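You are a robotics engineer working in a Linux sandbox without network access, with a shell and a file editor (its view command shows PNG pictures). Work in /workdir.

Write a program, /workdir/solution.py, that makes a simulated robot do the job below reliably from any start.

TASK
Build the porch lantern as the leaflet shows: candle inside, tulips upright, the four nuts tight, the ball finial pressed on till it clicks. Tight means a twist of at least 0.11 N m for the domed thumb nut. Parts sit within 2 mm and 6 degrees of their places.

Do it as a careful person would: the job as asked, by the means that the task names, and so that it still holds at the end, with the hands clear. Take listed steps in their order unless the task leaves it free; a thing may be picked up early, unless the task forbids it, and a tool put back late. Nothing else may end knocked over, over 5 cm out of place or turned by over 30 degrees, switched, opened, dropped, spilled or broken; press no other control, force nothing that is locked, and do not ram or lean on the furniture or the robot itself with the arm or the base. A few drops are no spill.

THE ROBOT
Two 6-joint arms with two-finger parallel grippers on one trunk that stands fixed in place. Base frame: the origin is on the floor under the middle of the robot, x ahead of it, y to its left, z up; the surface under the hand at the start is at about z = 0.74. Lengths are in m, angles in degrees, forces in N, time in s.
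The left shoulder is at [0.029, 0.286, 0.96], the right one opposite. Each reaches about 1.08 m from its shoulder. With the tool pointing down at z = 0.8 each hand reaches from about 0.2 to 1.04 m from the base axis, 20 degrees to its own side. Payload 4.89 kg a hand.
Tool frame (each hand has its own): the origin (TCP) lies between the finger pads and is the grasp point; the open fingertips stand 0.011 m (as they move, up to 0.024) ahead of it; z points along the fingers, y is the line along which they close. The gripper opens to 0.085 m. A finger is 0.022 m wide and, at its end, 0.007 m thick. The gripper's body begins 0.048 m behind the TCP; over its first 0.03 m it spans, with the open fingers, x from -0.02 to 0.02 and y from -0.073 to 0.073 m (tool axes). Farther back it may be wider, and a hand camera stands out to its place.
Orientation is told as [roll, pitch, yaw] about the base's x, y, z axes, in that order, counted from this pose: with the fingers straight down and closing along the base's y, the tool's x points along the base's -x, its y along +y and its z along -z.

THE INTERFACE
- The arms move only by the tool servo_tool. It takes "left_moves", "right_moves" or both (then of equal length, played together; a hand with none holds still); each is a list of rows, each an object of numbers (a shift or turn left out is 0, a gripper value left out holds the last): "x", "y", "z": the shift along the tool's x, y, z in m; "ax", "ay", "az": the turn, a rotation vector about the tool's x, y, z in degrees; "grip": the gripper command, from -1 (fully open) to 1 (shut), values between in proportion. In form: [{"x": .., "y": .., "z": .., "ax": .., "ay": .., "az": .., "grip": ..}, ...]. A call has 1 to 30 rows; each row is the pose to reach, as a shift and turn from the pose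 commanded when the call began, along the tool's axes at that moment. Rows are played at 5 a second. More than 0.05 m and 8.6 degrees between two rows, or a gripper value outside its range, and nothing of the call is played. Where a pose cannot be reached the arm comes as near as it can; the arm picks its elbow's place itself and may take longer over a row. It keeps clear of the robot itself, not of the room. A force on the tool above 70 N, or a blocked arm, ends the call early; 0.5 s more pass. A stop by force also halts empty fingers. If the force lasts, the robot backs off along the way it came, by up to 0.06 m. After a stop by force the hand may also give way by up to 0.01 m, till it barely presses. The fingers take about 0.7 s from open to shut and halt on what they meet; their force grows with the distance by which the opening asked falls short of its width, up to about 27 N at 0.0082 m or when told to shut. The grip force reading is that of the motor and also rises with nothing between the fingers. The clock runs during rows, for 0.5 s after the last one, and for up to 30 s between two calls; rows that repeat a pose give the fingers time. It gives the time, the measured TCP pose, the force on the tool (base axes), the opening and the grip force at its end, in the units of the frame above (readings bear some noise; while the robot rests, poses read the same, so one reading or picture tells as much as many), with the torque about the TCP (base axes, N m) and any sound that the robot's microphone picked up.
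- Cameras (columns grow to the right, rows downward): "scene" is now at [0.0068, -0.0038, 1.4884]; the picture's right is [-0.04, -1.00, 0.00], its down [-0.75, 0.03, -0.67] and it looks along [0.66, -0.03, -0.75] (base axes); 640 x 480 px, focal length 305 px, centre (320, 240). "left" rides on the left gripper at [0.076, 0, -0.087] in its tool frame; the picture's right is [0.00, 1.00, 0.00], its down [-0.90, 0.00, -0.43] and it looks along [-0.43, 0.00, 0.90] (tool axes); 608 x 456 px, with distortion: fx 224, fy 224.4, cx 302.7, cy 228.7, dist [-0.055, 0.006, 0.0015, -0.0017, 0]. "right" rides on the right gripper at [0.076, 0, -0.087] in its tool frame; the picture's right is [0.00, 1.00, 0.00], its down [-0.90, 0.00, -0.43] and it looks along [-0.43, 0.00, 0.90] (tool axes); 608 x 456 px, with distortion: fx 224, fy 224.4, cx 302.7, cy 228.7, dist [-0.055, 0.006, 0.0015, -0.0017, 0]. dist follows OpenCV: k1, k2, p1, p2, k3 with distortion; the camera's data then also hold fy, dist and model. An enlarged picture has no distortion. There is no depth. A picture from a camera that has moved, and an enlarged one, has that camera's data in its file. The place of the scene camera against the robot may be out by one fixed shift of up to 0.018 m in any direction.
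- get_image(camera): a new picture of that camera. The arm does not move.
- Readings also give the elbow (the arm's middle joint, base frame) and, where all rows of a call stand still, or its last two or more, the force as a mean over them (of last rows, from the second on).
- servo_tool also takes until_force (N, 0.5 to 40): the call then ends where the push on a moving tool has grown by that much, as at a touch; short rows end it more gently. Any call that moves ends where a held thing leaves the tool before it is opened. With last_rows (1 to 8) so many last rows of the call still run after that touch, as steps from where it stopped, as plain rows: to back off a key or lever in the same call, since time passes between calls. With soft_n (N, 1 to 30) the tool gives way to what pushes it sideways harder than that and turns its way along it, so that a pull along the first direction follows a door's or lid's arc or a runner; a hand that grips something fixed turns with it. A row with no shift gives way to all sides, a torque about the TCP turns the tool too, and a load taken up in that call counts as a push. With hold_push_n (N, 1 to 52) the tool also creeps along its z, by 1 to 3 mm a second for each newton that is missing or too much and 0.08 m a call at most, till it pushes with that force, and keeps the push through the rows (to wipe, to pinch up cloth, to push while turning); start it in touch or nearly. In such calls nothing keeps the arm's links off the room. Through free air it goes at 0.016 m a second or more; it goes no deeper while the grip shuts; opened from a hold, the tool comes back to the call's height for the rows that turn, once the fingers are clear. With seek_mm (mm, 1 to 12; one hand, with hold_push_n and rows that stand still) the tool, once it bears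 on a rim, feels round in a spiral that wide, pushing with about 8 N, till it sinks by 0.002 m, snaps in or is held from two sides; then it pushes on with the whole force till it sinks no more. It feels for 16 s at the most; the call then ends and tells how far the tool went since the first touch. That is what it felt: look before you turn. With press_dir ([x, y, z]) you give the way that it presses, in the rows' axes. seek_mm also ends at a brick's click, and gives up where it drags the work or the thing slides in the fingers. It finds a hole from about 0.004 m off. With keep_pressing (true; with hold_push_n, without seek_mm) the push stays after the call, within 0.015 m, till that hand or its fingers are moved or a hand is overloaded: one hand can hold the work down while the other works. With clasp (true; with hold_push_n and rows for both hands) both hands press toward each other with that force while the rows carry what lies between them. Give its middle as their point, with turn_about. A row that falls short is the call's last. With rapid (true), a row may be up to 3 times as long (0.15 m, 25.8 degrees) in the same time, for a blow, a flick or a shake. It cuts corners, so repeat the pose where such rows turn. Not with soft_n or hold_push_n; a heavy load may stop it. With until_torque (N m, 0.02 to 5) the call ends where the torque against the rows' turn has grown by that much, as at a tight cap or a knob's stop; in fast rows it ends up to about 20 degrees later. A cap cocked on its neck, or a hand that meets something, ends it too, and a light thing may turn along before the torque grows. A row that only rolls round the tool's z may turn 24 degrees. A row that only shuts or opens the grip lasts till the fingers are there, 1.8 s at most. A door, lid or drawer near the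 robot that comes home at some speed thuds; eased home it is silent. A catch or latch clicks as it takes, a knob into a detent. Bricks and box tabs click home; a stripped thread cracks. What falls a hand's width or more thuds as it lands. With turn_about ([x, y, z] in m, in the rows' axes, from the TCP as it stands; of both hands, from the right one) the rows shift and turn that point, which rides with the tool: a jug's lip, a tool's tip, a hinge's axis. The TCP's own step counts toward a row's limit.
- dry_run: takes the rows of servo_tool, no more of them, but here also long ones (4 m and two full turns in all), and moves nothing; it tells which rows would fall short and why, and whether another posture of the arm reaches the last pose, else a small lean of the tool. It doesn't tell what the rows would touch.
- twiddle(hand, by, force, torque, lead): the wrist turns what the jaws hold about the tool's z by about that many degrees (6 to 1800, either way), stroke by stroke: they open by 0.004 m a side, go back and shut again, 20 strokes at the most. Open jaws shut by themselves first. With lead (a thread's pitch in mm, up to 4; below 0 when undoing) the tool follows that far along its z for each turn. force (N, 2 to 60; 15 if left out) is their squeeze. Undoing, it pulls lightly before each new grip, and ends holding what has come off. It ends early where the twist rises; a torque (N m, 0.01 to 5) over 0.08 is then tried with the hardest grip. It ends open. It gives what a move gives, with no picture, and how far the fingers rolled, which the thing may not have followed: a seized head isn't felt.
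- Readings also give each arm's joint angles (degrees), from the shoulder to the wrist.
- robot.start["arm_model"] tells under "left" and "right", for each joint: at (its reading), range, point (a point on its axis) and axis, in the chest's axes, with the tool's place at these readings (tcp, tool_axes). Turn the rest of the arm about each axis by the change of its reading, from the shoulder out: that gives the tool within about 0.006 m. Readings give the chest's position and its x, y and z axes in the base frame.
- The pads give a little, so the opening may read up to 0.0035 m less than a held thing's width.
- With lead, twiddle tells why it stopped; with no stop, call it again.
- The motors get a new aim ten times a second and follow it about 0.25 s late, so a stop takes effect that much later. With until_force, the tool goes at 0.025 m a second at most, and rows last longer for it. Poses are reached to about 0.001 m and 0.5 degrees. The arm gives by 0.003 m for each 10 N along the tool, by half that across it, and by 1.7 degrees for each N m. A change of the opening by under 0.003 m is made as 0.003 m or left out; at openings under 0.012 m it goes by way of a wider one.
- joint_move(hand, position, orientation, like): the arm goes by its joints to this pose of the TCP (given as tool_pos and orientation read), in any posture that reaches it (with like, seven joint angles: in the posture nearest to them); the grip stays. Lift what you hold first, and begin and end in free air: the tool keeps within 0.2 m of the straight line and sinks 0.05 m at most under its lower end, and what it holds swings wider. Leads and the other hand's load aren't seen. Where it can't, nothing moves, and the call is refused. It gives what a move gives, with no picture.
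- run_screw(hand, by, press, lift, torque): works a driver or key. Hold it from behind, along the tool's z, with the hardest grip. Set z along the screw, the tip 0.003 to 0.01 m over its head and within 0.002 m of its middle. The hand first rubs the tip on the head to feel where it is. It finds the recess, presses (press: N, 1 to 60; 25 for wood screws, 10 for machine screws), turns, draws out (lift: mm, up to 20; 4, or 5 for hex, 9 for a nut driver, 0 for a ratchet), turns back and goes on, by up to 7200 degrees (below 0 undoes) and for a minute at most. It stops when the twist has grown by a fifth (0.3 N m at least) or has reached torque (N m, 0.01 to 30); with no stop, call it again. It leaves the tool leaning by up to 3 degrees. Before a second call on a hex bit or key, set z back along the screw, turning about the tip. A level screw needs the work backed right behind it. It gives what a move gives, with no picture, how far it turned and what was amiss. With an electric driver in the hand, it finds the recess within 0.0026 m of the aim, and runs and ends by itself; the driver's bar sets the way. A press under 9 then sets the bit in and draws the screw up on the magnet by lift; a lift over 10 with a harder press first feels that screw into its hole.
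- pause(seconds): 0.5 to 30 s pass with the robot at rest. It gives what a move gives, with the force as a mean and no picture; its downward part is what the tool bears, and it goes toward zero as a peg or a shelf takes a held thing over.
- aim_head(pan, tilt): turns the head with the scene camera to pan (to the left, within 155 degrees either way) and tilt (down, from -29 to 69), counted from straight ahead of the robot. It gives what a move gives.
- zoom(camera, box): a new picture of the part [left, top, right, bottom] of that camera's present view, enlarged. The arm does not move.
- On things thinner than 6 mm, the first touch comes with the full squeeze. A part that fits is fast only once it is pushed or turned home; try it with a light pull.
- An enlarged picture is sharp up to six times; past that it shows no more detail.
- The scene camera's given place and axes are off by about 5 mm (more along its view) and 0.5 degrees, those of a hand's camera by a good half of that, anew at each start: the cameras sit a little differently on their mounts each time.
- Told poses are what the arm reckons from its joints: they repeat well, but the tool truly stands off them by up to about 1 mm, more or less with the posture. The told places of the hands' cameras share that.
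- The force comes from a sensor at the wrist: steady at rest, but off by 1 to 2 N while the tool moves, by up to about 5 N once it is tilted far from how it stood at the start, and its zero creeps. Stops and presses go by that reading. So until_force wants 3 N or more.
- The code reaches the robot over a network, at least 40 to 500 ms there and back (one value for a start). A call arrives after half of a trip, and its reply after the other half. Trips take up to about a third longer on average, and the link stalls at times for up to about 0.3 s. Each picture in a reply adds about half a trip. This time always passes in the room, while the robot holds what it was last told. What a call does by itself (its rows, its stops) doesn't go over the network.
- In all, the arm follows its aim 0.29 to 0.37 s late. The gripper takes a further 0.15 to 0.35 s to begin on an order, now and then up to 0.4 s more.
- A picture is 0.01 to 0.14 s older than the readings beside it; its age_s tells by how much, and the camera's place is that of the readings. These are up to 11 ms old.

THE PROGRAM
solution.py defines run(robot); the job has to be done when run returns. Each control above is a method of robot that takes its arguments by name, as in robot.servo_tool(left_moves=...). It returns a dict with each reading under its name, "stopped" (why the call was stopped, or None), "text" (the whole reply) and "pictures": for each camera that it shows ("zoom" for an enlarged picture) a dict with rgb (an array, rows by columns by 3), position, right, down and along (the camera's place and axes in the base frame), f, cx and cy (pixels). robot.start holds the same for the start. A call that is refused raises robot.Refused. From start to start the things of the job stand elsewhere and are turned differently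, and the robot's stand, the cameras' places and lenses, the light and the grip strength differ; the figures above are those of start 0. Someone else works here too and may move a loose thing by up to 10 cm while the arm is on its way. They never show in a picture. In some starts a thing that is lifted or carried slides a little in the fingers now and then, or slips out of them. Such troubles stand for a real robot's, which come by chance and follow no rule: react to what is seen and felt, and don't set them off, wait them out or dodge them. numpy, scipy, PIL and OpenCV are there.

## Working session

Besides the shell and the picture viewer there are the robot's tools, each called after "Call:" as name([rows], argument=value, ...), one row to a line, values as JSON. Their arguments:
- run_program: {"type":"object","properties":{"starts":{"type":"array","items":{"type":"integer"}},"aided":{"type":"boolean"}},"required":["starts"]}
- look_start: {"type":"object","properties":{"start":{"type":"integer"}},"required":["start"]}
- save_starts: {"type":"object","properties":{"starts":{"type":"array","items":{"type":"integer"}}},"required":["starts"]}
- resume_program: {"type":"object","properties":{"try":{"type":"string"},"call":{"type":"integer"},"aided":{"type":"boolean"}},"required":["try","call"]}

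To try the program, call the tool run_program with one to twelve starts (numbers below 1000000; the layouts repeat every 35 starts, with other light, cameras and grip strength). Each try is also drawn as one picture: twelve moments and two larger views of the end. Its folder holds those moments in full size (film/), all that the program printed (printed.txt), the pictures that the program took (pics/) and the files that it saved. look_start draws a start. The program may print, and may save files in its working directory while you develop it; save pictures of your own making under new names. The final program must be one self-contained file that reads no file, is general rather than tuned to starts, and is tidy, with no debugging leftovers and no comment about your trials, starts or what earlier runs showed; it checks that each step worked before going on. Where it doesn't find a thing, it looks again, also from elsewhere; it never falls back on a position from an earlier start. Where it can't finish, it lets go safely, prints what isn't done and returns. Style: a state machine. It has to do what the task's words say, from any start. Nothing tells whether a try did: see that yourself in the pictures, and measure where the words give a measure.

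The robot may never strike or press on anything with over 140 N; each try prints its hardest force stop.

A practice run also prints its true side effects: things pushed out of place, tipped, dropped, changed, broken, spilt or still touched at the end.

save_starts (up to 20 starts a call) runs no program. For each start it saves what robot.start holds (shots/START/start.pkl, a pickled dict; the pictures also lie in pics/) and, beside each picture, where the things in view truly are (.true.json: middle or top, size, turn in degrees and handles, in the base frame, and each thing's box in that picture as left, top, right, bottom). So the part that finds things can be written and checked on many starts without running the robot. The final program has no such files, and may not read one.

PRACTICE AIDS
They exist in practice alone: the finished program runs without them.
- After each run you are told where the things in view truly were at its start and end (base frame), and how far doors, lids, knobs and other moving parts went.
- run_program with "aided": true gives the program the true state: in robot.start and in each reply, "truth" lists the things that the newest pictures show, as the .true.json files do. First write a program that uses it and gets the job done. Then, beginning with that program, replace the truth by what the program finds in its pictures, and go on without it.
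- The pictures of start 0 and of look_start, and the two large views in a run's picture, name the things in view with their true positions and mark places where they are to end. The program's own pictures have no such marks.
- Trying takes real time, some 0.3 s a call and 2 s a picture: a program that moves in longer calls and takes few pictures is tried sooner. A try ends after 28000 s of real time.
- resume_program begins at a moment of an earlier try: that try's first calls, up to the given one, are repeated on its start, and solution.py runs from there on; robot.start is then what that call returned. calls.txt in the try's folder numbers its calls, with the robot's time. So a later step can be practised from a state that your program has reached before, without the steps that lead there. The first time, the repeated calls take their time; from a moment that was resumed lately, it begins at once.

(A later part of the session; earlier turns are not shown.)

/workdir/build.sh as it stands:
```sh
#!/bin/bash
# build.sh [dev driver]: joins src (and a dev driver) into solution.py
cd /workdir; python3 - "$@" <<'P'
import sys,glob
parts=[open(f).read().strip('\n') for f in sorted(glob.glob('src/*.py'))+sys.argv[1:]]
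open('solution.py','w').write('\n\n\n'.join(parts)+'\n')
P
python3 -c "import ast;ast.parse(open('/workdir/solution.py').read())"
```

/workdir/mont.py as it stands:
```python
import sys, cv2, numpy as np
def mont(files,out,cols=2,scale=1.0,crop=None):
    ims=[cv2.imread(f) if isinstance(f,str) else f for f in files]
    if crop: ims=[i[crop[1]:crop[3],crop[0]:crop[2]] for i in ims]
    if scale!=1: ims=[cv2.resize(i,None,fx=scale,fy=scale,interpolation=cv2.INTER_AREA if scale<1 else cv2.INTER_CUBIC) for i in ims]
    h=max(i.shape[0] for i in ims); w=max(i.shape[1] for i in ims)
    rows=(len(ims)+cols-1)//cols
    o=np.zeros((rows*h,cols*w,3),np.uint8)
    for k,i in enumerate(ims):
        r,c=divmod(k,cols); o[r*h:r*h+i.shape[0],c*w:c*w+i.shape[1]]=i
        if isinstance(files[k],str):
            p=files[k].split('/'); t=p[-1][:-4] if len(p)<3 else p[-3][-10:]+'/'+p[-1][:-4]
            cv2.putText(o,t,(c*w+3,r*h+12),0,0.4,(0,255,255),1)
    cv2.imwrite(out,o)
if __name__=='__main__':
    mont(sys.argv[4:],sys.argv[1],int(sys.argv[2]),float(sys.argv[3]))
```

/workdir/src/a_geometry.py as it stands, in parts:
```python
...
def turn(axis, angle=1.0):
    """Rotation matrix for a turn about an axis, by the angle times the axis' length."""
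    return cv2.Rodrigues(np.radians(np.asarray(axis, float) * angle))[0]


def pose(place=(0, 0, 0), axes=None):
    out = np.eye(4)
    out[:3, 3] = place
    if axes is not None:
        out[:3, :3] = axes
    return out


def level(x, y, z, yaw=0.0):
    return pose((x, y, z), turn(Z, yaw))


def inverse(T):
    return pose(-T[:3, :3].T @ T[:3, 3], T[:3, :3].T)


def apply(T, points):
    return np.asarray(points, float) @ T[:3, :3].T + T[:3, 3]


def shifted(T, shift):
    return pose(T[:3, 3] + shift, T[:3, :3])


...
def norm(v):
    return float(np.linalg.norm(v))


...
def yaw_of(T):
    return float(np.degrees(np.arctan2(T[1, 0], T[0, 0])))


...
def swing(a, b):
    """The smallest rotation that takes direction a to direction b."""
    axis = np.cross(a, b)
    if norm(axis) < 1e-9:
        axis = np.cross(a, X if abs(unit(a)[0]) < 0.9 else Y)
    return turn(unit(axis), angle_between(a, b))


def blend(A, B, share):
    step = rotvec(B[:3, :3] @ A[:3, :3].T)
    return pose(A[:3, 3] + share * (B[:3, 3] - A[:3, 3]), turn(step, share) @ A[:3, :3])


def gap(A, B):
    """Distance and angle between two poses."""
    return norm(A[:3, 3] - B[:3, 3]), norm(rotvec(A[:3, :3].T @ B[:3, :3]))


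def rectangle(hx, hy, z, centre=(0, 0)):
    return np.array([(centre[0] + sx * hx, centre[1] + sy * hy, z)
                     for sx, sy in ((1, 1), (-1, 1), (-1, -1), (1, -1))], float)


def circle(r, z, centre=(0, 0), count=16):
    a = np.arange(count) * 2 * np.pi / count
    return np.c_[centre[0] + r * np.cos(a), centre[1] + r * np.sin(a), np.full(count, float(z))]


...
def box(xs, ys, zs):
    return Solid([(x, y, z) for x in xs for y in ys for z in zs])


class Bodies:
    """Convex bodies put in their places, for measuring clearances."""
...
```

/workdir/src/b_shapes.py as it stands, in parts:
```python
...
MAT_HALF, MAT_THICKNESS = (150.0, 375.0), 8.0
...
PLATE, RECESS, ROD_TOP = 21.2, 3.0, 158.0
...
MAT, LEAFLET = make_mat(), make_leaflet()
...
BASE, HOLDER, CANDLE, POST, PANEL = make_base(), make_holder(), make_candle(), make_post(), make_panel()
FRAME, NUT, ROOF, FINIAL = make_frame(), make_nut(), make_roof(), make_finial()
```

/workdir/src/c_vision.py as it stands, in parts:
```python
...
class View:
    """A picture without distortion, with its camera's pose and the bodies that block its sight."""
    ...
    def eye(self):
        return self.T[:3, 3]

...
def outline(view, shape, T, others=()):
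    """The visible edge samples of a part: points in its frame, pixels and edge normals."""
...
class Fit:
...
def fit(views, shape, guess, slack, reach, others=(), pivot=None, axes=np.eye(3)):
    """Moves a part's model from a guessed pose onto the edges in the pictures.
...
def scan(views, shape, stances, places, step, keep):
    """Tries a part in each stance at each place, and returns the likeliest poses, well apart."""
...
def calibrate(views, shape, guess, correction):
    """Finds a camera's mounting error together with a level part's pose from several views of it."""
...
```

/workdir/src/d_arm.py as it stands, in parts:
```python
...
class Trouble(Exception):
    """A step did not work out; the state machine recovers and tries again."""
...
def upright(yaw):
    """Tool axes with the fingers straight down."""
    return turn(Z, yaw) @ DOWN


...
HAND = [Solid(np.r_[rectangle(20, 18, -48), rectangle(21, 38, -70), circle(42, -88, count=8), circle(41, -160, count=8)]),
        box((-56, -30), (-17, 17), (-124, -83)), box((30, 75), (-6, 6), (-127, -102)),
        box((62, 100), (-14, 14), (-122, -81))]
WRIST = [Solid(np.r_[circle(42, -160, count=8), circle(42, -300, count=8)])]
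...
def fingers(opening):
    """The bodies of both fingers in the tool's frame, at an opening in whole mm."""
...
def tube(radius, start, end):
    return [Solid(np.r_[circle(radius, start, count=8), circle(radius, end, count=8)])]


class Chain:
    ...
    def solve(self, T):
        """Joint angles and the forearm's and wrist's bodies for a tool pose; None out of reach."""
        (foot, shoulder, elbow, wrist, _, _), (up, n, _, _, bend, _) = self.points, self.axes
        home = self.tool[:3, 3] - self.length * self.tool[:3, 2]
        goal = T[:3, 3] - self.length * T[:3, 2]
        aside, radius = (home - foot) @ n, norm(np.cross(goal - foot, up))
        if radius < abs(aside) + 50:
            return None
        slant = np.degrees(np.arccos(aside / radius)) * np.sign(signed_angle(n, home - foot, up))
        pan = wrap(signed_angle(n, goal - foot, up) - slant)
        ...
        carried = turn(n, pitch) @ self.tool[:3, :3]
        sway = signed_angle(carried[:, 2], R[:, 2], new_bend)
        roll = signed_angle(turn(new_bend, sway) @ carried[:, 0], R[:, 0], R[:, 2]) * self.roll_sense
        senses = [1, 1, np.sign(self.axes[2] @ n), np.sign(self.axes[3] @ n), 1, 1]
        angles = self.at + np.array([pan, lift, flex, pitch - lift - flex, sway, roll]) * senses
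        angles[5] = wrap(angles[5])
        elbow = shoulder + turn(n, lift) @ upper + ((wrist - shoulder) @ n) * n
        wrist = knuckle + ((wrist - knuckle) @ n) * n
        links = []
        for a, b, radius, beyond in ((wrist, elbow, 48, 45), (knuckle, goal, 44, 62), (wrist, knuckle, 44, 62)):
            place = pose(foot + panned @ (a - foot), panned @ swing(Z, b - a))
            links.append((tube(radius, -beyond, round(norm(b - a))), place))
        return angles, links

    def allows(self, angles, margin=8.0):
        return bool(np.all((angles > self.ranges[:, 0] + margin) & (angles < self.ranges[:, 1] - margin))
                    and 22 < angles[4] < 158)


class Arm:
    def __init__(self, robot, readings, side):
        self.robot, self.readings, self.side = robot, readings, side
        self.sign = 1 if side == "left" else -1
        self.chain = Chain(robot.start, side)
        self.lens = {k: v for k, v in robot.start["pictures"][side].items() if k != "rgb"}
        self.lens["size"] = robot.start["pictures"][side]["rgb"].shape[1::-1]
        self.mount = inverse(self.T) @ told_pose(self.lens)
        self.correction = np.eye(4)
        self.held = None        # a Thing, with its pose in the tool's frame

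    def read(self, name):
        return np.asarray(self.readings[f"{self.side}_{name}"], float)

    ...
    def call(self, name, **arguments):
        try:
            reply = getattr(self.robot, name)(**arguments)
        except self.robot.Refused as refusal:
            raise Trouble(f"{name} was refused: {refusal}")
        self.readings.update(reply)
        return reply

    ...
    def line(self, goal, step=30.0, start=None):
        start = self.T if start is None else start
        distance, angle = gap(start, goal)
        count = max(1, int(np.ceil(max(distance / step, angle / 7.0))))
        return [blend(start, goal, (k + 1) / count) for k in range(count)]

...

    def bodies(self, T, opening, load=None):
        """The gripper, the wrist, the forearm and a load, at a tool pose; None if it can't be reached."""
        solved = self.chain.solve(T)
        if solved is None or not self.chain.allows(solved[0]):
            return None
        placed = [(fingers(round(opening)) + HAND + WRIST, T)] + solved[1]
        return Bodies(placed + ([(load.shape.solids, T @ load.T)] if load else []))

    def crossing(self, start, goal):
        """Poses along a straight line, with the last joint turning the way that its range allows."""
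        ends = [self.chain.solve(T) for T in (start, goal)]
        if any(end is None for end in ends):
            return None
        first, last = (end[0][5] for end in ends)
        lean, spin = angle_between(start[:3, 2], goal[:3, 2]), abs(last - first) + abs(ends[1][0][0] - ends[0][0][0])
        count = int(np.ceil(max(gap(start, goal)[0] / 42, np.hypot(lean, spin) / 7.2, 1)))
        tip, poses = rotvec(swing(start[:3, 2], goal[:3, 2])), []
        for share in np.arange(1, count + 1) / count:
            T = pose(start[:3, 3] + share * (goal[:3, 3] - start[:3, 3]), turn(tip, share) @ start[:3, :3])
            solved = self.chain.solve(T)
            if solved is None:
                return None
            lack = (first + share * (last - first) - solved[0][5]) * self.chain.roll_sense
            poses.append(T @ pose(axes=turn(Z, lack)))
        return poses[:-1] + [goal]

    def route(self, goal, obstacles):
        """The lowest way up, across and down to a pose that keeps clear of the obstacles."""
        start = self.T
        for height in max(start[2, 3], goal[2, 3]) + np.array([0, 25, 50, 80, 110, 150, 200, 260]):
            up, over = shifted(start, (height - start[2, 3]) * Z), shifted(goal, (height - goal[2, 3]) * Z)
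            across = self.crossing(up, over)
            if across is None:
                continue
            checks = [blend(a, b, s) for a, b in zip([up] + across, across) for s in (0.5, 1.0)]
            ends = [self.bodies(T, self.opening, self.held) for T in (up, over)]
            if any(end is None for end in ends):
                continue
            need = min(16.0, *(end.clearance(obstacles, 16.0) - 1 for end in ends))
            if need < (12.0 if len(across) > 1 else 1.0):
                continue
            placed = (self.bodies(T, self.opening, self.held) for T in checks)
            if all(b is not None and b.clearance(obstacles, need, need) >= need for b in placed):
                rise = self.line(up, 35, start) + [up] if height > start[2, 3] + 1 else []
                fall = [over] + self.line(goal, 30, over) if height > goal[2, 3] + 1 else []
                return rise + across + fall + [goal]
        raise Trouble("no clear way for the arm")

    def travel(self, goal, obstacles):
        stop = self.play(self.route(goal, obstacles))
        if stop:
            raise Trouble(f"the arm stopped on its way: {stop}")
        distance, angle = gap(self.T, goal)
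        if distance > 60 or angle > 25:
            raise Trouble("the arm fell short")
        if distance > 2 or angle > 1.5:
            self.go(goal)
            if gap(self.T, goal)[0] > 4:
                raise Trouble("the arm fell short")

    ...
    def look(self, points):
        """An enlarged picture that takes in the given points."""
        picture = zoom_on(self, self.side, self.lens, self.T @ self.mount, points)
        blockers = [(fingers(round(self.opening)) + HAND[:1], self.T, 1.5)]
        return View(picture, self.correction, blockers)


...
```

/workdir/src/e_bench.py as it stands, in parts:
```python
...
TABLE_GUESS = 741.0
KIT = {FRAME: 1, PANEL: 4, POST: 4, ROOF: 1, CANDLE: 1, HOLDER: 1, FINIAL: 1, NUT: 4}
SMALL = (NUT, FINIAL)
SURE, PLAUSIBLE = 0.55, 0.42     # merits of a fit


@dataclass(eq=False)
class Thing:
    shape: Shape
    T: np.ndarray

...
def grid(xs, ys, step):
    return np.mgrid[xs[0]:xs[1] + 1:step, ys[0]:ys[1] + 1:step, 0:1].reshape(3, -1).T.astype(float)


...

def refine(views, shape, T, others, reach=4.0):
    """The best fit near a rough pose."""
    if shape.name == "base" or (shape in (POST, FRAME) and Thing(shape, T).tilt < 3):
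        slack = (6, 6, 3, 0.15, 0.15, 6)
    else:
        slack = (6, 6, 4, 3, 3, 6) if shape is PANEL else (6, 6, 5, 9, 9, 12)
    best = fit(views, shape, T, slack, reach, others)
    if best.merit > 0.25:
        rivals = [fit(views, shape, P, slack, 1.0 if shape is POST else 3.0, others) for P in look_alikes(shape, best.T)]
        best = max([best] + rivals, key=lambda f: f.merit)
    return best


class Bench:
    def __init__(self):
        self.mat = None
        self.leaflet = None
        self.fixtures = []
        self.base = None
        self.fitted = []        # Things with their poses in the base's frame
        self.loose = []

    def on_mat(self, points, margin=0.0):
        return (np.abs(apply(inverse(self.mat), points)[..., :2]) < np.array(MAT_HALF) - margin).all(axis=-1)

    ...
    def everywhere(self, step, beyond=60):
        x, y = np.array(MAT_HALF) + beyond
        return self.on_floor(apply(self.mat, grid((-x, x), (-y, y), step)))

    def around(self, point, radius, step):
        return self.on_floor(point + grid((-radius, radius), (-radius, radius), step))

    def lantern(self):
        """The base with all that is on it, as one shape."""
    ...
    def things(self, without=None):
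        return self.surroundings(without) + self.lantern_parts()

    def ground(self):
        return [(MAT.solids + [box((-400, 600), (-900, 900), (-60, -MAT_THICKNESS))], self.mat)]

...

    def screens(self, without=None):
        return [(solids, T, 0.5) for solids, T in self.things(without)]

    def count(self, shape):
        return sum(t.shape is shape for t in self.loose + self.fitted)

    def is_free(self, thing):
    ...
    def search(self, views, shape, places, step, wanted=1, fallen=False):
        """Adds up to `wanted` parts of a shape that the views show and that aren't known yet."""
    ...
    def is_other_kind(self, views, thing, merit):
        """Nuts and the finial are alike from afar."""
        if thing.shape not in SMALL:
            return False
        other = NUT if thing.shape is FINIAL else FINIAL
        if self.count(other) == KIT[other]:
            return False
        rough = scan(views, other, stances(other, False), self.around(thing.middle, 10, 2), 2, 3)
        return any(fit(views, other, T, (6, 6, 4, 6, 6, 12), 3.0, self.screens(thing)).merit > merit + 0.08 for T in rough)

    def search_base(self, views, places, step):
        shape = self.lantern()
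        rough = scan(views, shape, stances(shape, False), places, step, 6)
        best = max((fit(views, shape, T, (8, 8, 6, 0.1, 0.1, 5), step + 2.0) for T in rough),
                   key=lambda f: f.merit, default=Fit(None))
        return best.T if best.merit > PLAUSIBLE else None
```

```bash
cd /workdir && python3 - <<'P'
import re
s=open('src/d_arm.py').read()
s=s.replace('''        links = []
        for a, b, radius, beyond in ((wrist, elbow, 48, 45), (knuckle, goal, 44, 62), (wrist, knuckle, 44, 62)):
            place = pose(foot + panned @ (a - foot), panned @ swing(Z, b - a))
            links.append((tube(radius, -beyond, round(norm(b - a))), place))
        return angles, links
''','''        inner = shoulder + turn(n, lift) @ upper
        links = []
        for a, b, radius, beyond in ((wrist, elbow, 48, 45), (knuckle, goal, 44, 62), (wrist, knuckle, 44, 62),
                                     (elbow, inner, 64, 52)):
            place = pose(foot + panned @ (a - foot), panned @ swing(Z, b - a))
            links.append((tube(radius, -beyond, round(norm(b - a))), place))
        return angles, links
''')
s=s.replace('''"""Joint angles and the forearm's and wrist's bodies for a tool pose; None out of reach."""''','''"""Joint angles and the bodies from elbow to wrist for a tool pose; None out of reach."""''')
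a=s.index('    def bodies(self, T, opening, load=None):'); b=s.index('    def crossing(')
s=s[:a]+'''    def parts(self):
        """The arm's bodies as they stand."""
        solved = self.chain.solve(self.T)
        return [(fingers(round(self.opening)) + HAND + WRIST, self.T)] + (solved[1] if solved else [])

    def clearance(self, poses, opening, obstacles, enough, least=0.0, load=None):
        """The smallest gap that arm and load keep at the tool poses; it ends early once that is under `least`."""
        for T in poses:
            solved = self.chain.solve(T)
            if solved is None or not self.chain.allows(solved[0]):
                return -np.inf
            placed = [(fingers(round(opening)) + HAND + WRIST, T)] + solved[1]
            placed += [(load.shape.solids, T @ load.T)] if load else []
            enough = Bodies(placed).clearance(obstacles, enough, least)
            if enough < least:
                break
        return enough

'''+s[b:]
a=s.index('    def route(self'); b=s.index('    def travel(')
s=s[:a]+'''    def route(self, goal, obstacles):
        """The lowest way up, across and down to a pose that keeps clear of the obstacles."""
        start = self.T
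        room = lambda poses, need: self.clearance(poses, self.opening, obstacles, need, need, self.held) >= need
        for height in max(start[2, 3], goal[2, 3]) + np.array([0, 25, 50, 80, 110, 150, 200, 260]):
            up, over = shifted(start, (height - start[2, 3]) * Z), shifted(goal, (height - goal[2, 3]) * Z)
            across = self.crossing(up, over)
            if across is None:
                continue
            halves = [blend(a, b, 0.5) for a, b in zip([up] + across, across)]
            distance, angle = gap(up, over)
            if room([over, up] + across + halves, min(14.0, 1.0 + 0.5 * distance + angle)):
                rise = self.line(up, 35, start) + [up] if height > start[2, 3] + 1 else []
                fall = [over] + self.line(goal, 25, over) if height > goal[2, 3] + 1 else []
                if room(fall, 0.5):
                    return rise + across + fall + [goal]
        raise Trouble("no clear way for the arm")

'''+s[b:]
open('src/d_arm.py','w').write(s)

s=open('src/e_bench.py').read()
a=s.index('    def ground(self)'); b=s.index('    def screens(')
s=s[:a]+'''    def room(self):
        """The mat, the table and the walls; before the survey also all the space that the kit may take."""
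        return [(MAT.solids + ROOM + ([] if self.surveyed else [UNSEEN]), self.mat)]

'''+s[b:]
s=s.replace('''        self.loose = []

    def on_mat''','''        self.loose = []
        self.surveyed = False

    def on_mat''')
s=s.replace('''SURE, PLAUSIBLE = 0.55, 0.42     # merits of a fit
''','''SURE, PLAUSIBLE = 0.55, 0.42     # merits of a fit

# Seen from the mat: the table, the walls on the left and behind, and the cabinet on the left wall.
ROOM = [box((-230, 600), (-900, 720), (-60, -MAT_THICKNESS)), box((-1200, 600), (715, 900), (-60, 1200)),
        box((570, 700), (-1200, 900), (-60, 1200)), box((-860, -435), (562, 720), (240, 560))]
UNSEEN = box((-220, 220), (-450, 450), (0, ROD_TOP + 10))
''')
open('src/e_bench.py','w').write(s)
P
cat > src/f_station.py <<'P'
# ---------------------------------------------------------------- looking round

class Station:
    """Both arms at the bench: they keep out of each other's way and keep track of what is there."""

    def __init__(self, robot):
        self.readings = dict(robot.start)
        self.arms = [Arm(robot, self.readings, side) for side in ("left", "right")]
        self.bench = Bench()
        self.first_picture = robot.start["pictures"]["scene"]

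    def other(self, arm):
        return self.arms[1 - self.arms.index(arm)]

    def obstacles(self, arm, without=None):
        return Bodies(self.bench.things(without) + self.bench.room() + self.other(arm).parts())

    def fixed_obstacles(self, without=None):
        """What is in the way once the idle arm has stepped aside."""
        return Bodies(self.bench.things(without) + self.bench.room())

    def travel(self, arm, goal):
        arm.travel(goal, self.obstacles(arm))

    def try_travel(self, arm, goal, margin=14.0):
        """Goes to a pose if there is a clear way to it."""
        obstacles = self.obstacles(arm)
        if arm.clearance([goal], arm.opening, obstacles, margin, margin, arm.held) < margin:
            return False
        try:
            arm.route(goal, obstacles)
        except Trouble:
            return False
        arm.travel(goal, obstacles)
        return True

    def park(self, arm):
        """Puts a hand high at its own end of the mat."""
        middle = self.bench.mat[1, 3]
        if arm.sign * (arm.T[1, 3] - middle) > 340 and arm.T[2, 3] > self.bench.mat[2, 3] + 280:
            return
        for aside, x, height in itertools.product((450, 400, 350), (480, 560, 640), (330, 380)):
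            goal = pose((x, middle + arm.sign * aside, self.bench.mat[2, 3] + height), upright(0))
            if self.try_travel(arm, goal, 25.0):
                return
        raise Trouble(f"no place to park the {arm.side} hand")

    def employ(self, arm):
        self.park(self.other(arm))
        return arm

    def nearer_first(self, point):
        return sorted(self.arms, key=lambda arm: -arm.sign * point[1])

    def find_mat(self):
        """Roughly finds the mat and the leaflet with the head's camera."""
        picture, bench, head = self.first_picture, self.bench, self.arms[0]
        for pan, tilt in ((0, 50), (-15, 45), (15, 45), (0, 35), (0, 62), (0, 48)):
            view = View(picture)
            rough = scan([view], MAT, [level(0, 0, 0, yaw) for yaw in range(-15, 16, 3)],
                         grid((250, 900), (-300, 300), 12) + (TABLE_GUESS + MAT_THICKNESS) * Z, 12, 3)
            best = best_of(fit([view], MAT, T, (30, 30, 0.1, 0.01, 0.01, 5), 20) for T in rough)
            if best.merit > 0.25:
                bench.mat = best.T
                bench.find_leaflet([view])
                return
            head.call("aim_head", pan=pan, tilt=tilt)
            picture = head.call("get_image", camera="scene")["pictures"]["scene"]
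        raise Trouble("the mat is not in sight")

    def overhead(self, arm, spot, half=(205, 150), height=290.0, yaws=(0, 40, -40, 90, -90)):
        """A picture of a patch of the bench from above; None if the hand can't get there."""
        for yaw, lift in itertools.product(yaws, (0, 50)):
            axes = upright(yaw_of(self.bench.mat) + yaw)
            goal = pose(spot + (height + lift) * Z - 0.15 * height * axes[:, 0], axes)
            if self.try_travel(arm, goal):
                return arm.look(spot + rectangle(*half, 0) @ self.bench.mat[:3, :3].T)
        return None

    def find_base(self, arm):
        bench = self.bench
        for offset in ((0, 0), (-40, 90), (-40, -90), (-40, 220), (-40, -220)):
            view = self.overhead(arm, apply(bench.mat, (*offset, 0)), (230, 200), 330.0)
            if view:
                places = bench.around(apply(bench.mat, (*offset, 0)), 200, 6)
                found = bench.search_base([view], places, 6)
                if found is not None:
                    bench.base = found
                    return view
        raise Trouble("the base is not in sight")

    def calibrate_camera(self, arm):
        """Measures how the camera sits on the hand, by looking at the base from all round."""
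        bench, views = self.bench, [self.find_base(self.employ(arm))]
        plate = apply(bench.base, (0, 0, 50))
        for yaw, lean in ((0, 0), (-70, 25), (-140, 0), (-70, -20), (0, 25), (70, -20), (140, 0), (70, 25)):
            for distance, share in ((205, 1.0), (250, 1.0), (250, 0.5), (300, 0.0)):
                axes = upright(arm.sign * yaw) @ turn(Y, lean * share)
                if self.try_travel(arm, pose(plate - distance * axes[:, 2], axes)):
                    views.append(arm.look(apply(bench.base, BASE.corners * (1.25, 1.25, 1.05))))
                    break
        correction, base = calibrate(views, bench.lantern(), bench.base, arm.correction) if len(views) > 4 else (None, None)
        if correction is None:
            raise Trouble(f"the {arm.side} camera could not be calibrated")
        arm.correction, arm.calibrated, bench.base = correction, True, base
        bench.mat[2, 3] = base[2, 3]
        return views

    def survey(self):
        """Finds the whole kit."""
        bench, views = self.bench, []
        for arm in self.arms:
            if not arm.calibrated:
                self.calibrate_camera(arm)
            for y in (95, 280):
                views.append(self.overhead(self.employ(arm), apply(bench.mat, (0, arm.sign * y, 0))))
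        views = [view for view in views if view]
        bench.refine_mat(views)
        for shape in KIT:
            bench.search(views, shape, bench.everywhere(step_for(shape)), step_for(shape), bench.missing(shape))
        bench.surveyed = True
        return views
P
python3 - <<'P'
s=open('/workdir/src/e_bench.py').read()
s=s.replace('''def refine(views, shape, T, others, reach=4.0):''','''def best_of(fits):
    return max(fits, key=lambda f: f.merit, default=Fit(None))


def step_for(shape):
    """How finely a search has to comb the bench for a part."""
    return 3 if shape in SMALL or shape in (POST, PANEL) else 5


def refine(views, shape, T, others, reach=4.0):''')
s=s.replace('''        best = max([best] + rivals, key=lambda f: f.merit)''','''        best = best_of([best] + rivals)''')
s=s.replace('''        best = max((fit(views, shape, T, (8, 8, 6, 0.1, 0.1, 5), step + 2.0) for T in rough),
                   key=lambda f: f.merit, default=Fit(None))
        return best.T if best.merit > PLAUSIBLE else None
''','''        best = best_of(fit(views, shape, T, (8, 8, 6, 0.1, 0.1, 5), step + 2.0) for T in rough)
        return best.T if best.merit > PLAUSIBLE else None

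    def find_leaflet(self, views):
        turned = [level(70, 0, 0, yaw_of(self.mat) + yaw) for yaw in range(-24, 25, 4)]
        places = apply(self.mat, grid((80, 320), (-250, 250), 12) - MAT_THICKNESS * Z)
        best = best_of(fit(views, LEAFLET, T, (30, 30, 8, 0.5, 0.5, 8), 20)
                       for T in scan(views, LEAFLET, turned, places, 12, 3))
        self.leaflet = best.T if best.score > 0.25 else None

    def refine_mat(self, views):
        """Corrects the head camera's rough idea of the mat, and of the leaflet with it."""
        turned = [level(0, 0, 0, yaw_of(self.mat) + yaw) for yaw in range(-4, 5, 2)]
        rough = scan(views, MAT, turned, self.mat[:3, 3] + grid((-70, 70), (-70, 70), 7), 7, 3)
        best = best_of(fit(views, MAT, T, (20, 20, 0.1, 0.01, 0.01, 3), 10) for T in rough + [self.mat])
        if best.merit < 0.25:
            raise Trouble("the mat's edges are not in sight")
        if self.leaflet is not None:
            self.leaflet = best.T @ inverse(self.mat) @ self.leaflet
        self.mat = best.T
''')
s=s.replace('''    def count(self, shape):
        return sum(t.shape is shape for t in self.loose + self.fitted)
''','''    def missing(self, shape):
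        return KIT[shape] - sum(t.shape is shape for t in self.loose + self.fitted)
''')
s=s.replace("if self.count(other) == KIT[other]:","if not self.missing(other):")
open('/workdir/src/e_bench.py','w').write(s)
s=open('/workdir/src/d_arm.py').read()
s=s.replace('''        self.correction = np.eye(4)
''','''        self.correction, self.calibrated = np.eye(4), False
''')
open('/workdir/src/d_arm.py','w').write(s)
P
cat > dev/devlib.py <<'P'
import pickle,time as _time,copyreg,io,base64,zlib,traceback
_SH={s.name:s for s in (BASE,HOLDER,CANDLE,POST,PANEL,FRAME,NUT,ROOF,FINIAL,MAT,LEAFLET)}
class _P(pickle.Pickler):
    def persistent_id(self,o):
        if isinstance(o,Shape) and _SH.get(o.name) is o: return ('shape',o.name)
        if o is _ROBOT[0] and o is not None: return ('robot',)
        if isinstance(o,type) and globals().get(o.__name__) is o: return ('cls',o.__name__)
        if isinstance(o,View): return ('view',{k:(v if k!='cache' else {}) for k,v in o.__dict__.items()})
        if isinstance(o,np.ndarray) and o.dtype==np.uint8 and o.ndim==3: return ('img',cv2.imencode('.png',o)[1].tobytes() if _KEEP[0] else o.shape)
class _U(pickle.Unpickler):
    def persistent_load(self,p):
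        if p[0]=='shape': return _SH[p[1]]
        if p[0]=='robot': return _ROBOT[0]
        if p[0]=='cls': return globals()[p[1]]
        if p[0]=='img': return cv2.imdecode(np.frombuffer(p[1],np.uint8),1) if isinstance(p[1],bytes) else np.zeros(p[1],np.uint8)
        if p[0]=='view':
            v=View.__new__(View); v.__dict__.update(p[1]); return v
_ROBOT=[None]; _KEEP=[True]
def dump(o,name,images=True):
    _KEEP[0]=images
    with open(name,'wb') as f: _P(f).dump(o)
def load(name): return _U(open(name,'rb') if isinstance(name,str) else io.BytesIO(name)).load()
def desc(T): return np.r_[T[:3,3],Rotation.from_matrix(T[:3,:3]).as_euler('xyz',degrees=True)].round(2)
np.set_printoptions(precision=2,suppress=True,linewidth=200)
P
cat > dev/off.py <<'P'
import sys,glob,pickle,os
sys.path.insert(0,'/workdir')
from mont import mont
for _f in sorted(glob.glob('/workdir/src/*.py'))+['/workdir/dev/devlib.py']: exec(compile(open(_f).read(),_f,'exec'))
def draw(view,items,scale=1,others=()):
    im=cv2.resize(view.rgb[:,:,::-1],None,fx=scale,fy=scale,interpolation=cv2.INTER_CUBIC).copy()
    for sh,T in items:
        l,px,n=outline(view,sh,T,others)
        for p in px:
            q=(p+.5)*scale-.5; cv2.circle(im,(int(round(q[0]*16)),int(round(q[1]*16))),14,(255,0,255),-1,cv2.LINE_AA,4)
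    return im
P
cat > dev/e6.py <<'P'
def run(robot):
    _ROBOT[0]=robot
    S=Station(robot); S.find_mat(); b=S.bench; views=[]; cal=[]
    for arm in S.arms:
        cal.append(S.calibrate_camera(arm)); print(arm.side,len(cal[-1]),desc(arm.correction),desc(b.base),S.readings['time'])
        for y in (95,280): views.append(S.overhead(arm,apply(b.mat,(0,arm.sign*y,0))))
    dump((S,views,cal),'survey.pkl')
P
./build.sh dev/devlib.py dev/e6.py
```

```text
(no output)
```

Call:
run_program(starts=[0,2,4,13,22,5], aided=true)

```text
start 0: the program ran to its end; ended at 92 s after 47 calls; force stops 0; side effects: none; picture: runs/009_start0/film.png
truly, at the start (base frame, m): lantern base middle [0.615, -0.006, 0.828], turned 87.0 degrees; candle holder middle [0.538, -0.294, 0.758], turned 125.0 degrees; battery candle middle [0.508, 0.048, 0.78], turned -19.0 degrees; grooved corner post middle [0.645, 0.13, 0.809], turned -90.0 degrees; tulip panel middle [0.62, -0.15, 0.807], turned -90.0 degrees; grooved corner post middle [0.725, 0.13, 0.809], turned -90.0 degrees; tulip panel middle [0.665, -0.15, 0.807], turned -90.0 degrees; grooved corner post middle [0.645, 0.19, 0.809], turned 0.0 degrees; tulip panel middle [0.71, -0.15, 0.807], turned -90.0 degrees; grooved corner post middle [0.725, 0.19, 0.809], turned 0.0 degrees; tulip panel middle [0.755, -0.15, 0.807], turned -90.0 degrees; lantern top frame middle [0.72, 0.305, 0.766], turned -90.0 degrees; lantern roof middle [0.634, -0.362, 0.78], turned 102.0 degrees; domed thumb nut middle [0.496, -0.214, 0.756], turned -44.0 degrees; domed thumb nut middle [0.657, 0.09, 0.756], turned -88.0 degrees; domed thumb nut middle [0.578, 0.288, 0.756], turned 61.0 degrees
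truly, at the end (base frame, m): lantern base middle [0.615, -0.006, 0.828], turned 87.0 degrees; candle holder middle [0.538, -0.294, 0.758], turned 125.0 degrees; battery candle middle [0.508, 0.048, 0.78], turned -19.0 degrees; grooved corner post middle [0.645, 0.13, 0.809], turned -90.0 degrees; tulip panel middle [0.62, -0.15, 0.807], turned -90.0 degrees; grooved corner post middle [0.725, 0.13, 0.809], turned -90.0 degrees; tulip panel middle [0.665, -0.15, 0.807], turned -90.0 degrees; grooved corner post middle [0.645, 0.19, 0.809], turned 0.0 degrees; tulip panel middle [0.71, -0.15, 0.807], turned -90.0 degrees; grooved corner post middle [0.725, 0.19, 0.809], turned 0.0 degrees; tulip panel middle [0.755, -0.15, 0.807], turned -90.0 degrees; lantern top frame middle [0.72, 0.305, 0.766], turned -90.0 degrees; lantern roof middle [0.634, -0.362, 0.78], turned 102.0 degrees; domed thumb nut middle [0.496, -0.214, 0.756], turned -44.0 degrees; domed thumb nut middle [0.657, 0.09, 0.756], turned -88.0 degrees; domed thumb nut middle [0.578, 0.288, 0.756], turned 61.0 degrees
left 9 [-1.91 -4.6   4.35 -0.06 -0.13 -0.  ] [616.13  -6.12 750.4   -0.1   -0.1   87.03] 38.5
right 9 [ 0.19 -1.83  2.97 -0.12  0.16  0.11] [613.91  -6.36 749.29   0.03  -0.05  -2.87] 85.3

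start 2: the program ran to its end; ended at 90 s after 41 calls; force stops 0; side effects: none; picture: runs/009_start2/film.png
truly, at the start (base frame, m): lantern base middle [0.388, -0.053, 0.828], turned -19.0 degrees; candle holder middle [0.399, -0.377, 0.758], turned 57.0 degrees; battery candle middle [0.289, -0.242, 0.78], turned 161.0 degrees; grooved corner post middle [0.444, 0.078, 0.809], turned -90.0 degrees; tulip panel middle [0.417, -0.202, 0.807], turned -90.0 degrees; grooved corner post middle [0.524, 0.077, 0.809], turned -90.0 degrees; tulip panel middle [0.462, -0.202, 0.807], turned -90.0 degrees; grooved corner post middle [0.444, 0.138, 0.809], turned 0.0 degrees; tulip panel middle [0.507, -0.202, 0.807], turned -90.0 degrees; grooved corner post middle [0.524, 0.137, 0.809], turned 0.0 degrees; tulip panel middle [0.552, -0.203, 0.807], turned -90.0 degrees; lantern top frame middle [0.52, 0.252, 0.766], turned -90.0 degrees; lantern roof middle [0.581, -0.361, 0.78], turned -13.0 degrees; domed thumb nut middle [0.296, 0.272, 0.756], turned 41.0 degrees; domed thumb nut middle [0.389, 0.071, 0.756], turned -14.0 degrees; domed thumb nut middle [0.613, 0.214, 0.748], turned 153.0 degrees
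truly, at the end (base frame, m): lantern base middle [0.388, -0.053, 0.828], turned -19.0 degrees; candle holder middle [0.399, -0.377, 0.758], turned 57.0 degrees; battery candle middle [0.289, -0.242, 0.78], turned 161.0 degrees; grooved corner post middle [0.444, 0.078, 0.809], turned -90.0 degrees; tulip panel middle [0.417, -0.202, 0.807], turned -90.0 degrees; grooved corner post middle [0.524, 0.077, 0.809], turned -90.0 degrees; tulip panel middle [0.462, -0.202, 0.807], turned -90.0 degrees; grooved corner post middle [0.444, 0.138, 0.809], turned 0.0 degrees; tulip panel middle [0.507, -0.202, 0.807], turned -90.0 degrees; grooved corner post middle [0.524, 0.137, 0.809], turned 0.0 degrees; tulip panel middle [0.552, -0.203, 0.807], turned -90.0 degrees; lantern top frame middle [0.52, 0.252, 0.766], turned -90.0 degrees; lantern roof middle [0.581, -0.361, 0.78], turned -13.0 degrees; domed thumb nut middle [0.296, 0.272, 0.756], turned 41.0 degrees; domed thumb nut middle [0.389, 0.071, 0.756], turned -14.0 degrees; domed thumb nut middle [0.613, 0.214, 0.748], turned 153.0 degrees
left 8 [-0.15 -1.52  5.81  0.04 -0.18  0.2 ] [387.46 -52.27 750.3    0.03   0.06  70.52] 33.8
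right 8 [-0.77  1.47 -5.33 -0.2   0.07 -0.21] [387.73 -54.28 749.44   0.01   0.06  70.59] 82.0

start 4: the program ran to its end; ended at 88 s after 44 calls; force stops 0; side effects: none; picture: runs/009_start4/film.png
truly, at the start (base frame, m): lantern base middle [0.552, -0.043, 0.828], turned 80.0 degrees; candle holder middle [0.658, -0.382, 0.755], turned 162.0 degrees; battery candle middle [0.382, -0.283, 0.78], turned -175.0 degrees; grooved corner post middle [0.488, 0.095, 0.809], turned -90.0 degrees; tulip panel middle [0.464, -0.185, 0.807], turned -90.0 degrees; grooved corner post middle [0.568, 0.096, 0.809], turned -90.0 degrees; tulip panel middle [0.509, -0.185, 0.807], turned -90.0 degrees; grooved corner post middle [0.488, 0.155, 0.809], turned 0.0 degrees; tulip panel middle [0.554, -0.184, 0.807], turned -90.0 degrees; grooved corner post middle [0.568, 0.156, 0.809], turned 0.0 degrees; tulip panel middle [0.599, -0.184, 0.807], turned -90.0 degrees; lantern top frame middle [0.563, 0.271, 0.766], turned -90.0 degrees; lantern roof middle [0.566, -0.347, 0.78], turned 19.0 degrees; domed thumb nut middle [0.388, 0.288, 0.756], turned -82.0 degrees; domed thumb nut middle [0.383, 0.047, 0.756], turned -127.0 degrees; domed thumb nut middle [0.614, 0.062, 0.756], turned 90.0 degrees
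truly, at the end (base frame, m): lantern base middle [0.552, -0.043, 0.828], turned 80.0 degrees; candle holder middle [0.658, -0.382, 0.755], turned 162.0 degrees; battery candle middle [0.382, -0.283, 0.78], turned -175.0 degrees; grooved corner post middle [0.488, 0.095, 0.809], turned -90.0 degrees; tulip panel middle [0.464, -0.185, 0.807], turned -90.0 degrees; grooved corner post middle [0.568, 0.096, 0.809], turned -90.0 degrees; tulip panel middle [0.509, -0.185, 0.807], turned -90.0 degrees; grooved corner post middle [0.488, 0.155, 0.809], turned 0.0 degrees; tulip panel middle [0.554, -0.184, 0.807], turned -90.0 degrees; grooved corner post middle [0.568, 0.156, 0.809], turned 0.0 degrees; tulip panel middle [0.599, -0.184, 0.807], turned -90.0 degrees; lantern top frame middle [0.563, 0.271, 0.766], turned -90.0 degrees; lantern roof middle [0.566, -0.347, 0.78], turned 19.0 degrees; domed thumb nut middle [0.388, 0.288, 0.756], turned -82.0 degrees; domed thumb nut middle [0.383, 0.047, 0.756], turned -127.0 degrees; domed thumb nut middle [0.614, 0.062, 0.756], turned 90.0 degrees
left 8 [ 5.3  -3.71  1.21 -0.02  0.13 -0.12] [552.21 -43.73 750.75   0.04   0.08  -9.8 ] 33.5
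right 9 [-1.74  3.4   0.96  0.25  0.16 -0.09] [550.53 -42.52 749.39   0.08  -0.09  80.14] 80.8

start 13: the program ran to its end; ended at 82 s after 41 calls; force stops 0; side effects: none; picture: runs/009_start13/film.png
truly, at the start (base frame, m): lantern base middle [0.421, -0.051, 0.828], turned -114.0 degrees; candle holder middle [0.402, -0.434, 0.757], turned 3.0 degrees; battery candle middle [0.278, -0.267, 0.78], turned -5.0 degrees; grooved corner post middle [0.396, 0.07, 0.809], turned -91.0 degrees; tulip panel middle [0.367, -0.209, 0.807], turned -91.0 degrees; grooved corner post middle [0.476, 0.069, 0.809], turned -91.0 degrees; tulip panel middle [0.412, -0.21, 0.807], turned -91.0 degrees; grooved corner post middle [0.396, 0.13, 0.809], turned -1.0 degrees; tulip panel middle [0.457, -0.211, 0.807], turned -91.0 degrees; grooved corner post middle [0.476, 0.129, 0.809], turned -1.0 degrees; tulip panel middle [0.502, -0.211, 0.807], turned -91.0 degrees; lantern top frame middle [0.473, 0.244, 0.766], turned -91.0 degrees; lantern roof middle [0.533, -0.423, 0.78], turned 33.0 degrees; domed thumb nut middle [0.282, 0.038, 0.756], turned 73.0 degrees; domed thumb nut middle [0.246, 0.203, 0.756], turned 24.0 degrees; domed thumb nut middle [0.344, 0.185, 0.756], turned 60.0 degrees
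truly, at the end (base frame, m): lantern base middle [0.421, -0.051, 0.828], turned -114.0 degrees; candle holder middle [0.402, -0.434, 0.757], turned 3.0 degrees; battery candle middle [0.278, -0.267, 0.78], turned -5.0 degrees; grooved corner post middle [0.396, 0.07, 0.809], turned -91.0 degrees; tulip panel middle [0.367, -0.209, 0.807], turned -91.0 degrees; grooved corner post middle [0.476, 0.069, 0.809], turned -91.0 degrees; tulip panel middle [0.412, -0.21, 0.807], turned -91.0 degrees; grooved corner post middle [0.396, 0.13, 0.809], turned -1.0 degrees; tulip panel middle [0.457, -0.211, 0.807], turned -91.0 degrees; grooved corner post middle [0.476, 0.129, 0.809], turned -1.0 degrees; tulip panel middle [0.502, -0.211, 0.807], turned -91.0 degrees; lantern top frame middle [0.473, 0.244, 0.766], turned -91.0 degrees; lantern roof middle [0.533, -0.423, 0.78], turned 33.0 degrees; domed thumb nut middle [0.282, 0.038, 0.756], turned 73.0 degrees; domed thumb nut middle [0.246, 0.203, 0.756], turned 24.0 degrees; domed thumb nut middle [0.344, 0.185, 0.756], turned 60.0 degrees
left 8 [-1.77  0.52 -1.7  -0.07  0.02 -0.06] [420.82 -50.45 750.54   0.1   -0.05  65.85] 31.2
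right 8 [ 0.78 -0.64 -7.53 -0.01  0.09 -0.29] [421.12 -51.99 749.29   0.03  -0.05  65.82] 75.0

start 22: the program ran to its end; ended at 90 s after 44 calls; force stops 0; side effects: none; picture: runs/009_start22/film.png
truly, at the start (base frame, m): lantern base middle [0.554, -0.05, 0.828], turned 180.0 degrees; candle holder middle [0.497, -0.33, 0.758], turned 162.0 degrees; battery candle middle [0.42, 0.026, 0.776], turned 110.0 degrees; grooved corner post middle [0.595, 0.08, 0.809], turned -90.0 degrees; tulip panel middle [0.57, -0.2, 0.807], turned -90.0 degrees; grooved corner post middle [0.675, 0.08, 0.809], turned -90.0 degrees; tulip panel middle [0.615, -0.2, 0.807], turned -90.0 degrees; grooved corner post middle [0.595, 0.14, 0.809], turned 0.0 degrees; tulip panel middle [0.66, -0.2, 0.807], turned -90.0 degrees; grooved corner post middle [0.675, 0.14, 0.809], turned 0.0 degrees; tulip panel middle [0.705, -0.2, 0.807], turned -90.0 degrees; lantern top frame middle [0.67, 0.255, 0.766], turned -90.0 degrees; lantern roof middle [0.758, -0.362, 0.779], turned -41.0 degrees; domed thumb nut middle [0.538, -0.245, 0.756], turned -53.0 degrees; domed thumb nut middle [0.669, 0.018, 0.756], turned 45.0 degrees; domed thumb nut middle [0.548, 0.136, 0.756], turned 80.0 degrees
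truly, at the end (base frame, m): lantern base middle [0.554, -0.05, 0.828], turned 180.0 degrees; candle holder middle [0.497, -0.33, 0.758], turned 162.0 degrees; battery candle middle [0.42, 0.026, 0.776], turned 110.0 degrees; grooved corner post middle [0.595, 0.08, 0.809], turned -90.0 degrees; tulip panel middle [0.57, -0.2, 0.807], turned -90.0 degrees; grooved corner post middle [0.675, 0.08, 0.809], turned -90.0 degrees; tulip panel middle [0.615, -0.2, 0.807], turned -90.0 degrees; grooved corner post middle [0.595, 0.14, 0.809], turned 0.0 degrees; tulip panel middle [0.66, -0.2, 0.807], turned -90.0 degrees; grooved corner post middle [0.675, 0.14, 0.809], turned 0.0 degrees; tulip panel middle [0.705, -0.2, 0.807], turned -90.0 degrees; lantern top frame middle [0.67, 0.255, 0.766], turned -90.0 degrees; lantern roof middle [0.758, -0.362, 0.779], turned -41.0 degrees; domed thumb nut middle [0.538, -0.245, 0.756], turned -53.0 degrees; domed thumb nut middle [0.669, 0.018, 0.756], turned 45.0 degrees; domed thumb nut middle [0.548, 0.136, 0.756], turned 80.0 degrees
left 8 [ 2.11  0.25 -4.53 -0.1   0.06 -0.02] [553.78 -51.37 750.42   0.05   0.02  89.75] 35.3
right 9 [-0.33  0.99  4.37 -0.03 -0.08  0.01] [553.59 -48.98 749.14   0.05   0.01  89.7 ] 83.0

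start 5: the program crashed; ended at 74 s after 33 calls; force stops 0; side effects: none; picture: runs/009_start5/film.png
truly, at the start (base frame, m): lantern base middle [0.775, 0.046, 0.828], turned -76.0 degrees; candle holder middle [0.716, -0.329, 0.758], turned -20.0 degrees; battery candle middle [0.54, -0.221, 0.78], turned -30.0 degrees; grooved corner post middle [0.698, 0.17, 0.809], turned -91.0 degrees; tulip panel middle [0.67, -0.11, 0.807], turned -91.0 degrees; grooved corner post middle [0.778, 0.169, 0.809], turned -91.0 degrees; tulip panel middle [0.715, -0.111, 0.807], turned -91.0 degrees; grooved corner post middle [0.699, 0.23, 0.809], turned -1.0 degrees; tulip panel middle [0.76, -0.111, 0.807], turned -91.0 degrees; grooved corner post middle [0.779, 0.229, 0.809], turned -1.0 degrees; tulip panel middle [0.805, -0.112, 0.807], turned -91.0 degrees; lantern top frame middle [0.776, 0.344, 0.766], turned -91.0 degrees; lantern roof middle [0.783, -0.247, 0.78], turned -91.0 degrees; domed thumb nut middle [0.576, 0.318, 0.756], turned -45.0 degrees; domed thumb nut middle [0.64, 0.144, 0.756], turned -51.0 degrees; domed thumb nut middle [0.683, 0.353, 0.756], turned 129.0 degrees
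truly, at the end (base frame, m): lantern base middle [0.775, 0.046, 0.828], turned -76.0 degrees; candle holder middle [0.716, -0.329, 0.758], turned -20.0 degrees; battery candle middle [0.54, -0.221, 0.78], turned -30.0 degrees; grooved corner post middle [0.698, 0.17, 0.809], turned -91.0 degrees; tulip panel middle [0.67, -0.11, 0.807], turned -91.0 degrees; grooved corner post middle [0.778, 0.169, 0.809], turned -91.0 degrees; tulip panel middle [0.715, -0.111, 0.807], turned -91.0 degrees; grooved corner post middle [0.699, 0.23, 0.809], turned -1.0 degrees; tulip panel middle [0.76, -0.111, 0.807], turned -91.0 degrees; grooved corner post middle [0.779, 0.229, 0.809], turned -1.0 degrees; tulip panel middle [0.805, -0.112, 0.807], turned -91.0 degrees; lantern top frame middle [0.776, 0.344, 0.766], turned -91.0 degrees; lantern roof middle [0.783, -0.247, 0.78], turned -91.0 degrees; domed thumb nut middle [0.576, 0.318, 0.756], turned -45.0 degrees; domed thumb nut middle [0.64, 0.144, 0.756], turned -51.0 degrees; domed thumb nut middle [0.683, 0.353, 0.756], turned 129.0 degrees
left 9 [ 0.48 -1.91 -5.22  0.    0.09  0.  ] [775.38  44.3  750.85  -0.03   0.03  13.8 ] 40.2
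Traceback (most recent call last):
  File "solution.py", line 1357, in run
    cal.append(S.calibrate_camera(arm)); print(arm.side,len(cal[-1]),desc(arm.correction),desc(b.base),S.readings['time'])
               ~~~~~~~~~~~~~~~~~~^^^^^
  File "solution.py", line 1306, in calibrate_camera
    raise Trouble(f"the {arm.side} camera could not be calibrated")
<run_path>.Trouble: the right camera could not be calibrated
```

```bash
cd /workdir
cat > dev/t2.py <<'P'
from off import *
import time,json
def truth(s):
    seen={}
    for c in ('scene','left','right'):
        for t in json.load(open(f'/workdir/shots/{s}/pics/000_{c}.true.json'))['things']: seen[(t['name'],tuple(t['centre']))]=t
    return list(seen.values())
for s in map(int,sys.argv[1:]):
    S,views,cal=load(f'/workdir/runs/009_start{s}/survey.pkl'); b=S.bench
    t=time.time(); m0=b.mat.copy(); b.refine_mat(views); print('mat',desc(m0),desc(b.mat),round(time.time()-t,1))
    for sh in KIT:
        t=time.time(); f=b.search(views,sh,b.everywhere(step_for(sh)),step_for(sh),b.missing(sh))
        tr=[x for x in truth(s) if sh.name in x['name'].split()[-1]]
        print('  ',sh.name,len(f),round(time.time()-t,1),'s',[(np.array(x['centre'])*1000).tolist()+[x['tilt']] for x in tr if not any(norm(np.array(x['centre'])*1000-y.middle)<4 for y in f)])
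    mont([draw(v,[(t.shape,t.T) for t in b.loose]+[(MAT,b.mat),(BASE,b.base)],1.3) for v in views],f'/workdir/tmp/s{s}.png',2)
P
cd dev && python3 t2.py 0
```

```text
mat [646.4    6.4  749.29   0.    -0.    -0.  ] [640.43   5.4  749.25   0.     0.    -0.17] 0.8
found a frame at [720.9 305.1 766.9], tilt 0, merit 0.81
   frame 1 6.0 s []
   panel 0 13.2 s [[620.0, -150.0, 807.0, 0], [665.0, -150.0, 807.0, 0], [710.0, -150.0, 807.0, 0], [755.0, -150.0, 807.0, 0]]
found a post at [646.  190.  809.6], tilt 0, merit 0.79
found a post at [645.6 130.3 808.9], tilt 1, merit 0.72
found a post at [725.5 130.  809. ], tilt 1, merit 0.68
found a post at [726.  190.1 808.9], tilt 1, merit 0.76
   post 4 2.0 s []
found a roof at [ 633.1 -362.3  779.2], tilt 0, merit 0.71
   roof 1 1.3 s []
found a candle at [508.   47.8 780.6], tilt 1, merit 0.69
   candle 1 0.7 s []
found a holder at [ 537.2 -293.5  757.7], tilt 8, merit 0.70
   holder 1 0.8 s []
found a finial at [ 554.3 -168.9  758.9], tilt 84, merit 0.86
   finial 1 2.8 s []
found a nut at [606.7 345.4 757.4], tilt 85, merit 0.81
found a nut at [579.8 288.4 756.7], tilt 82, merit 0.76
found a nut at [658.   89.6 756.1], tilt 91, merit 0.71
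found a nut at [ 492.5 -217.5  752. ], tilt 177, merit 0.66
   nut 4 2.7 s [[496.0, -214.0, 756.0, 90]]
```

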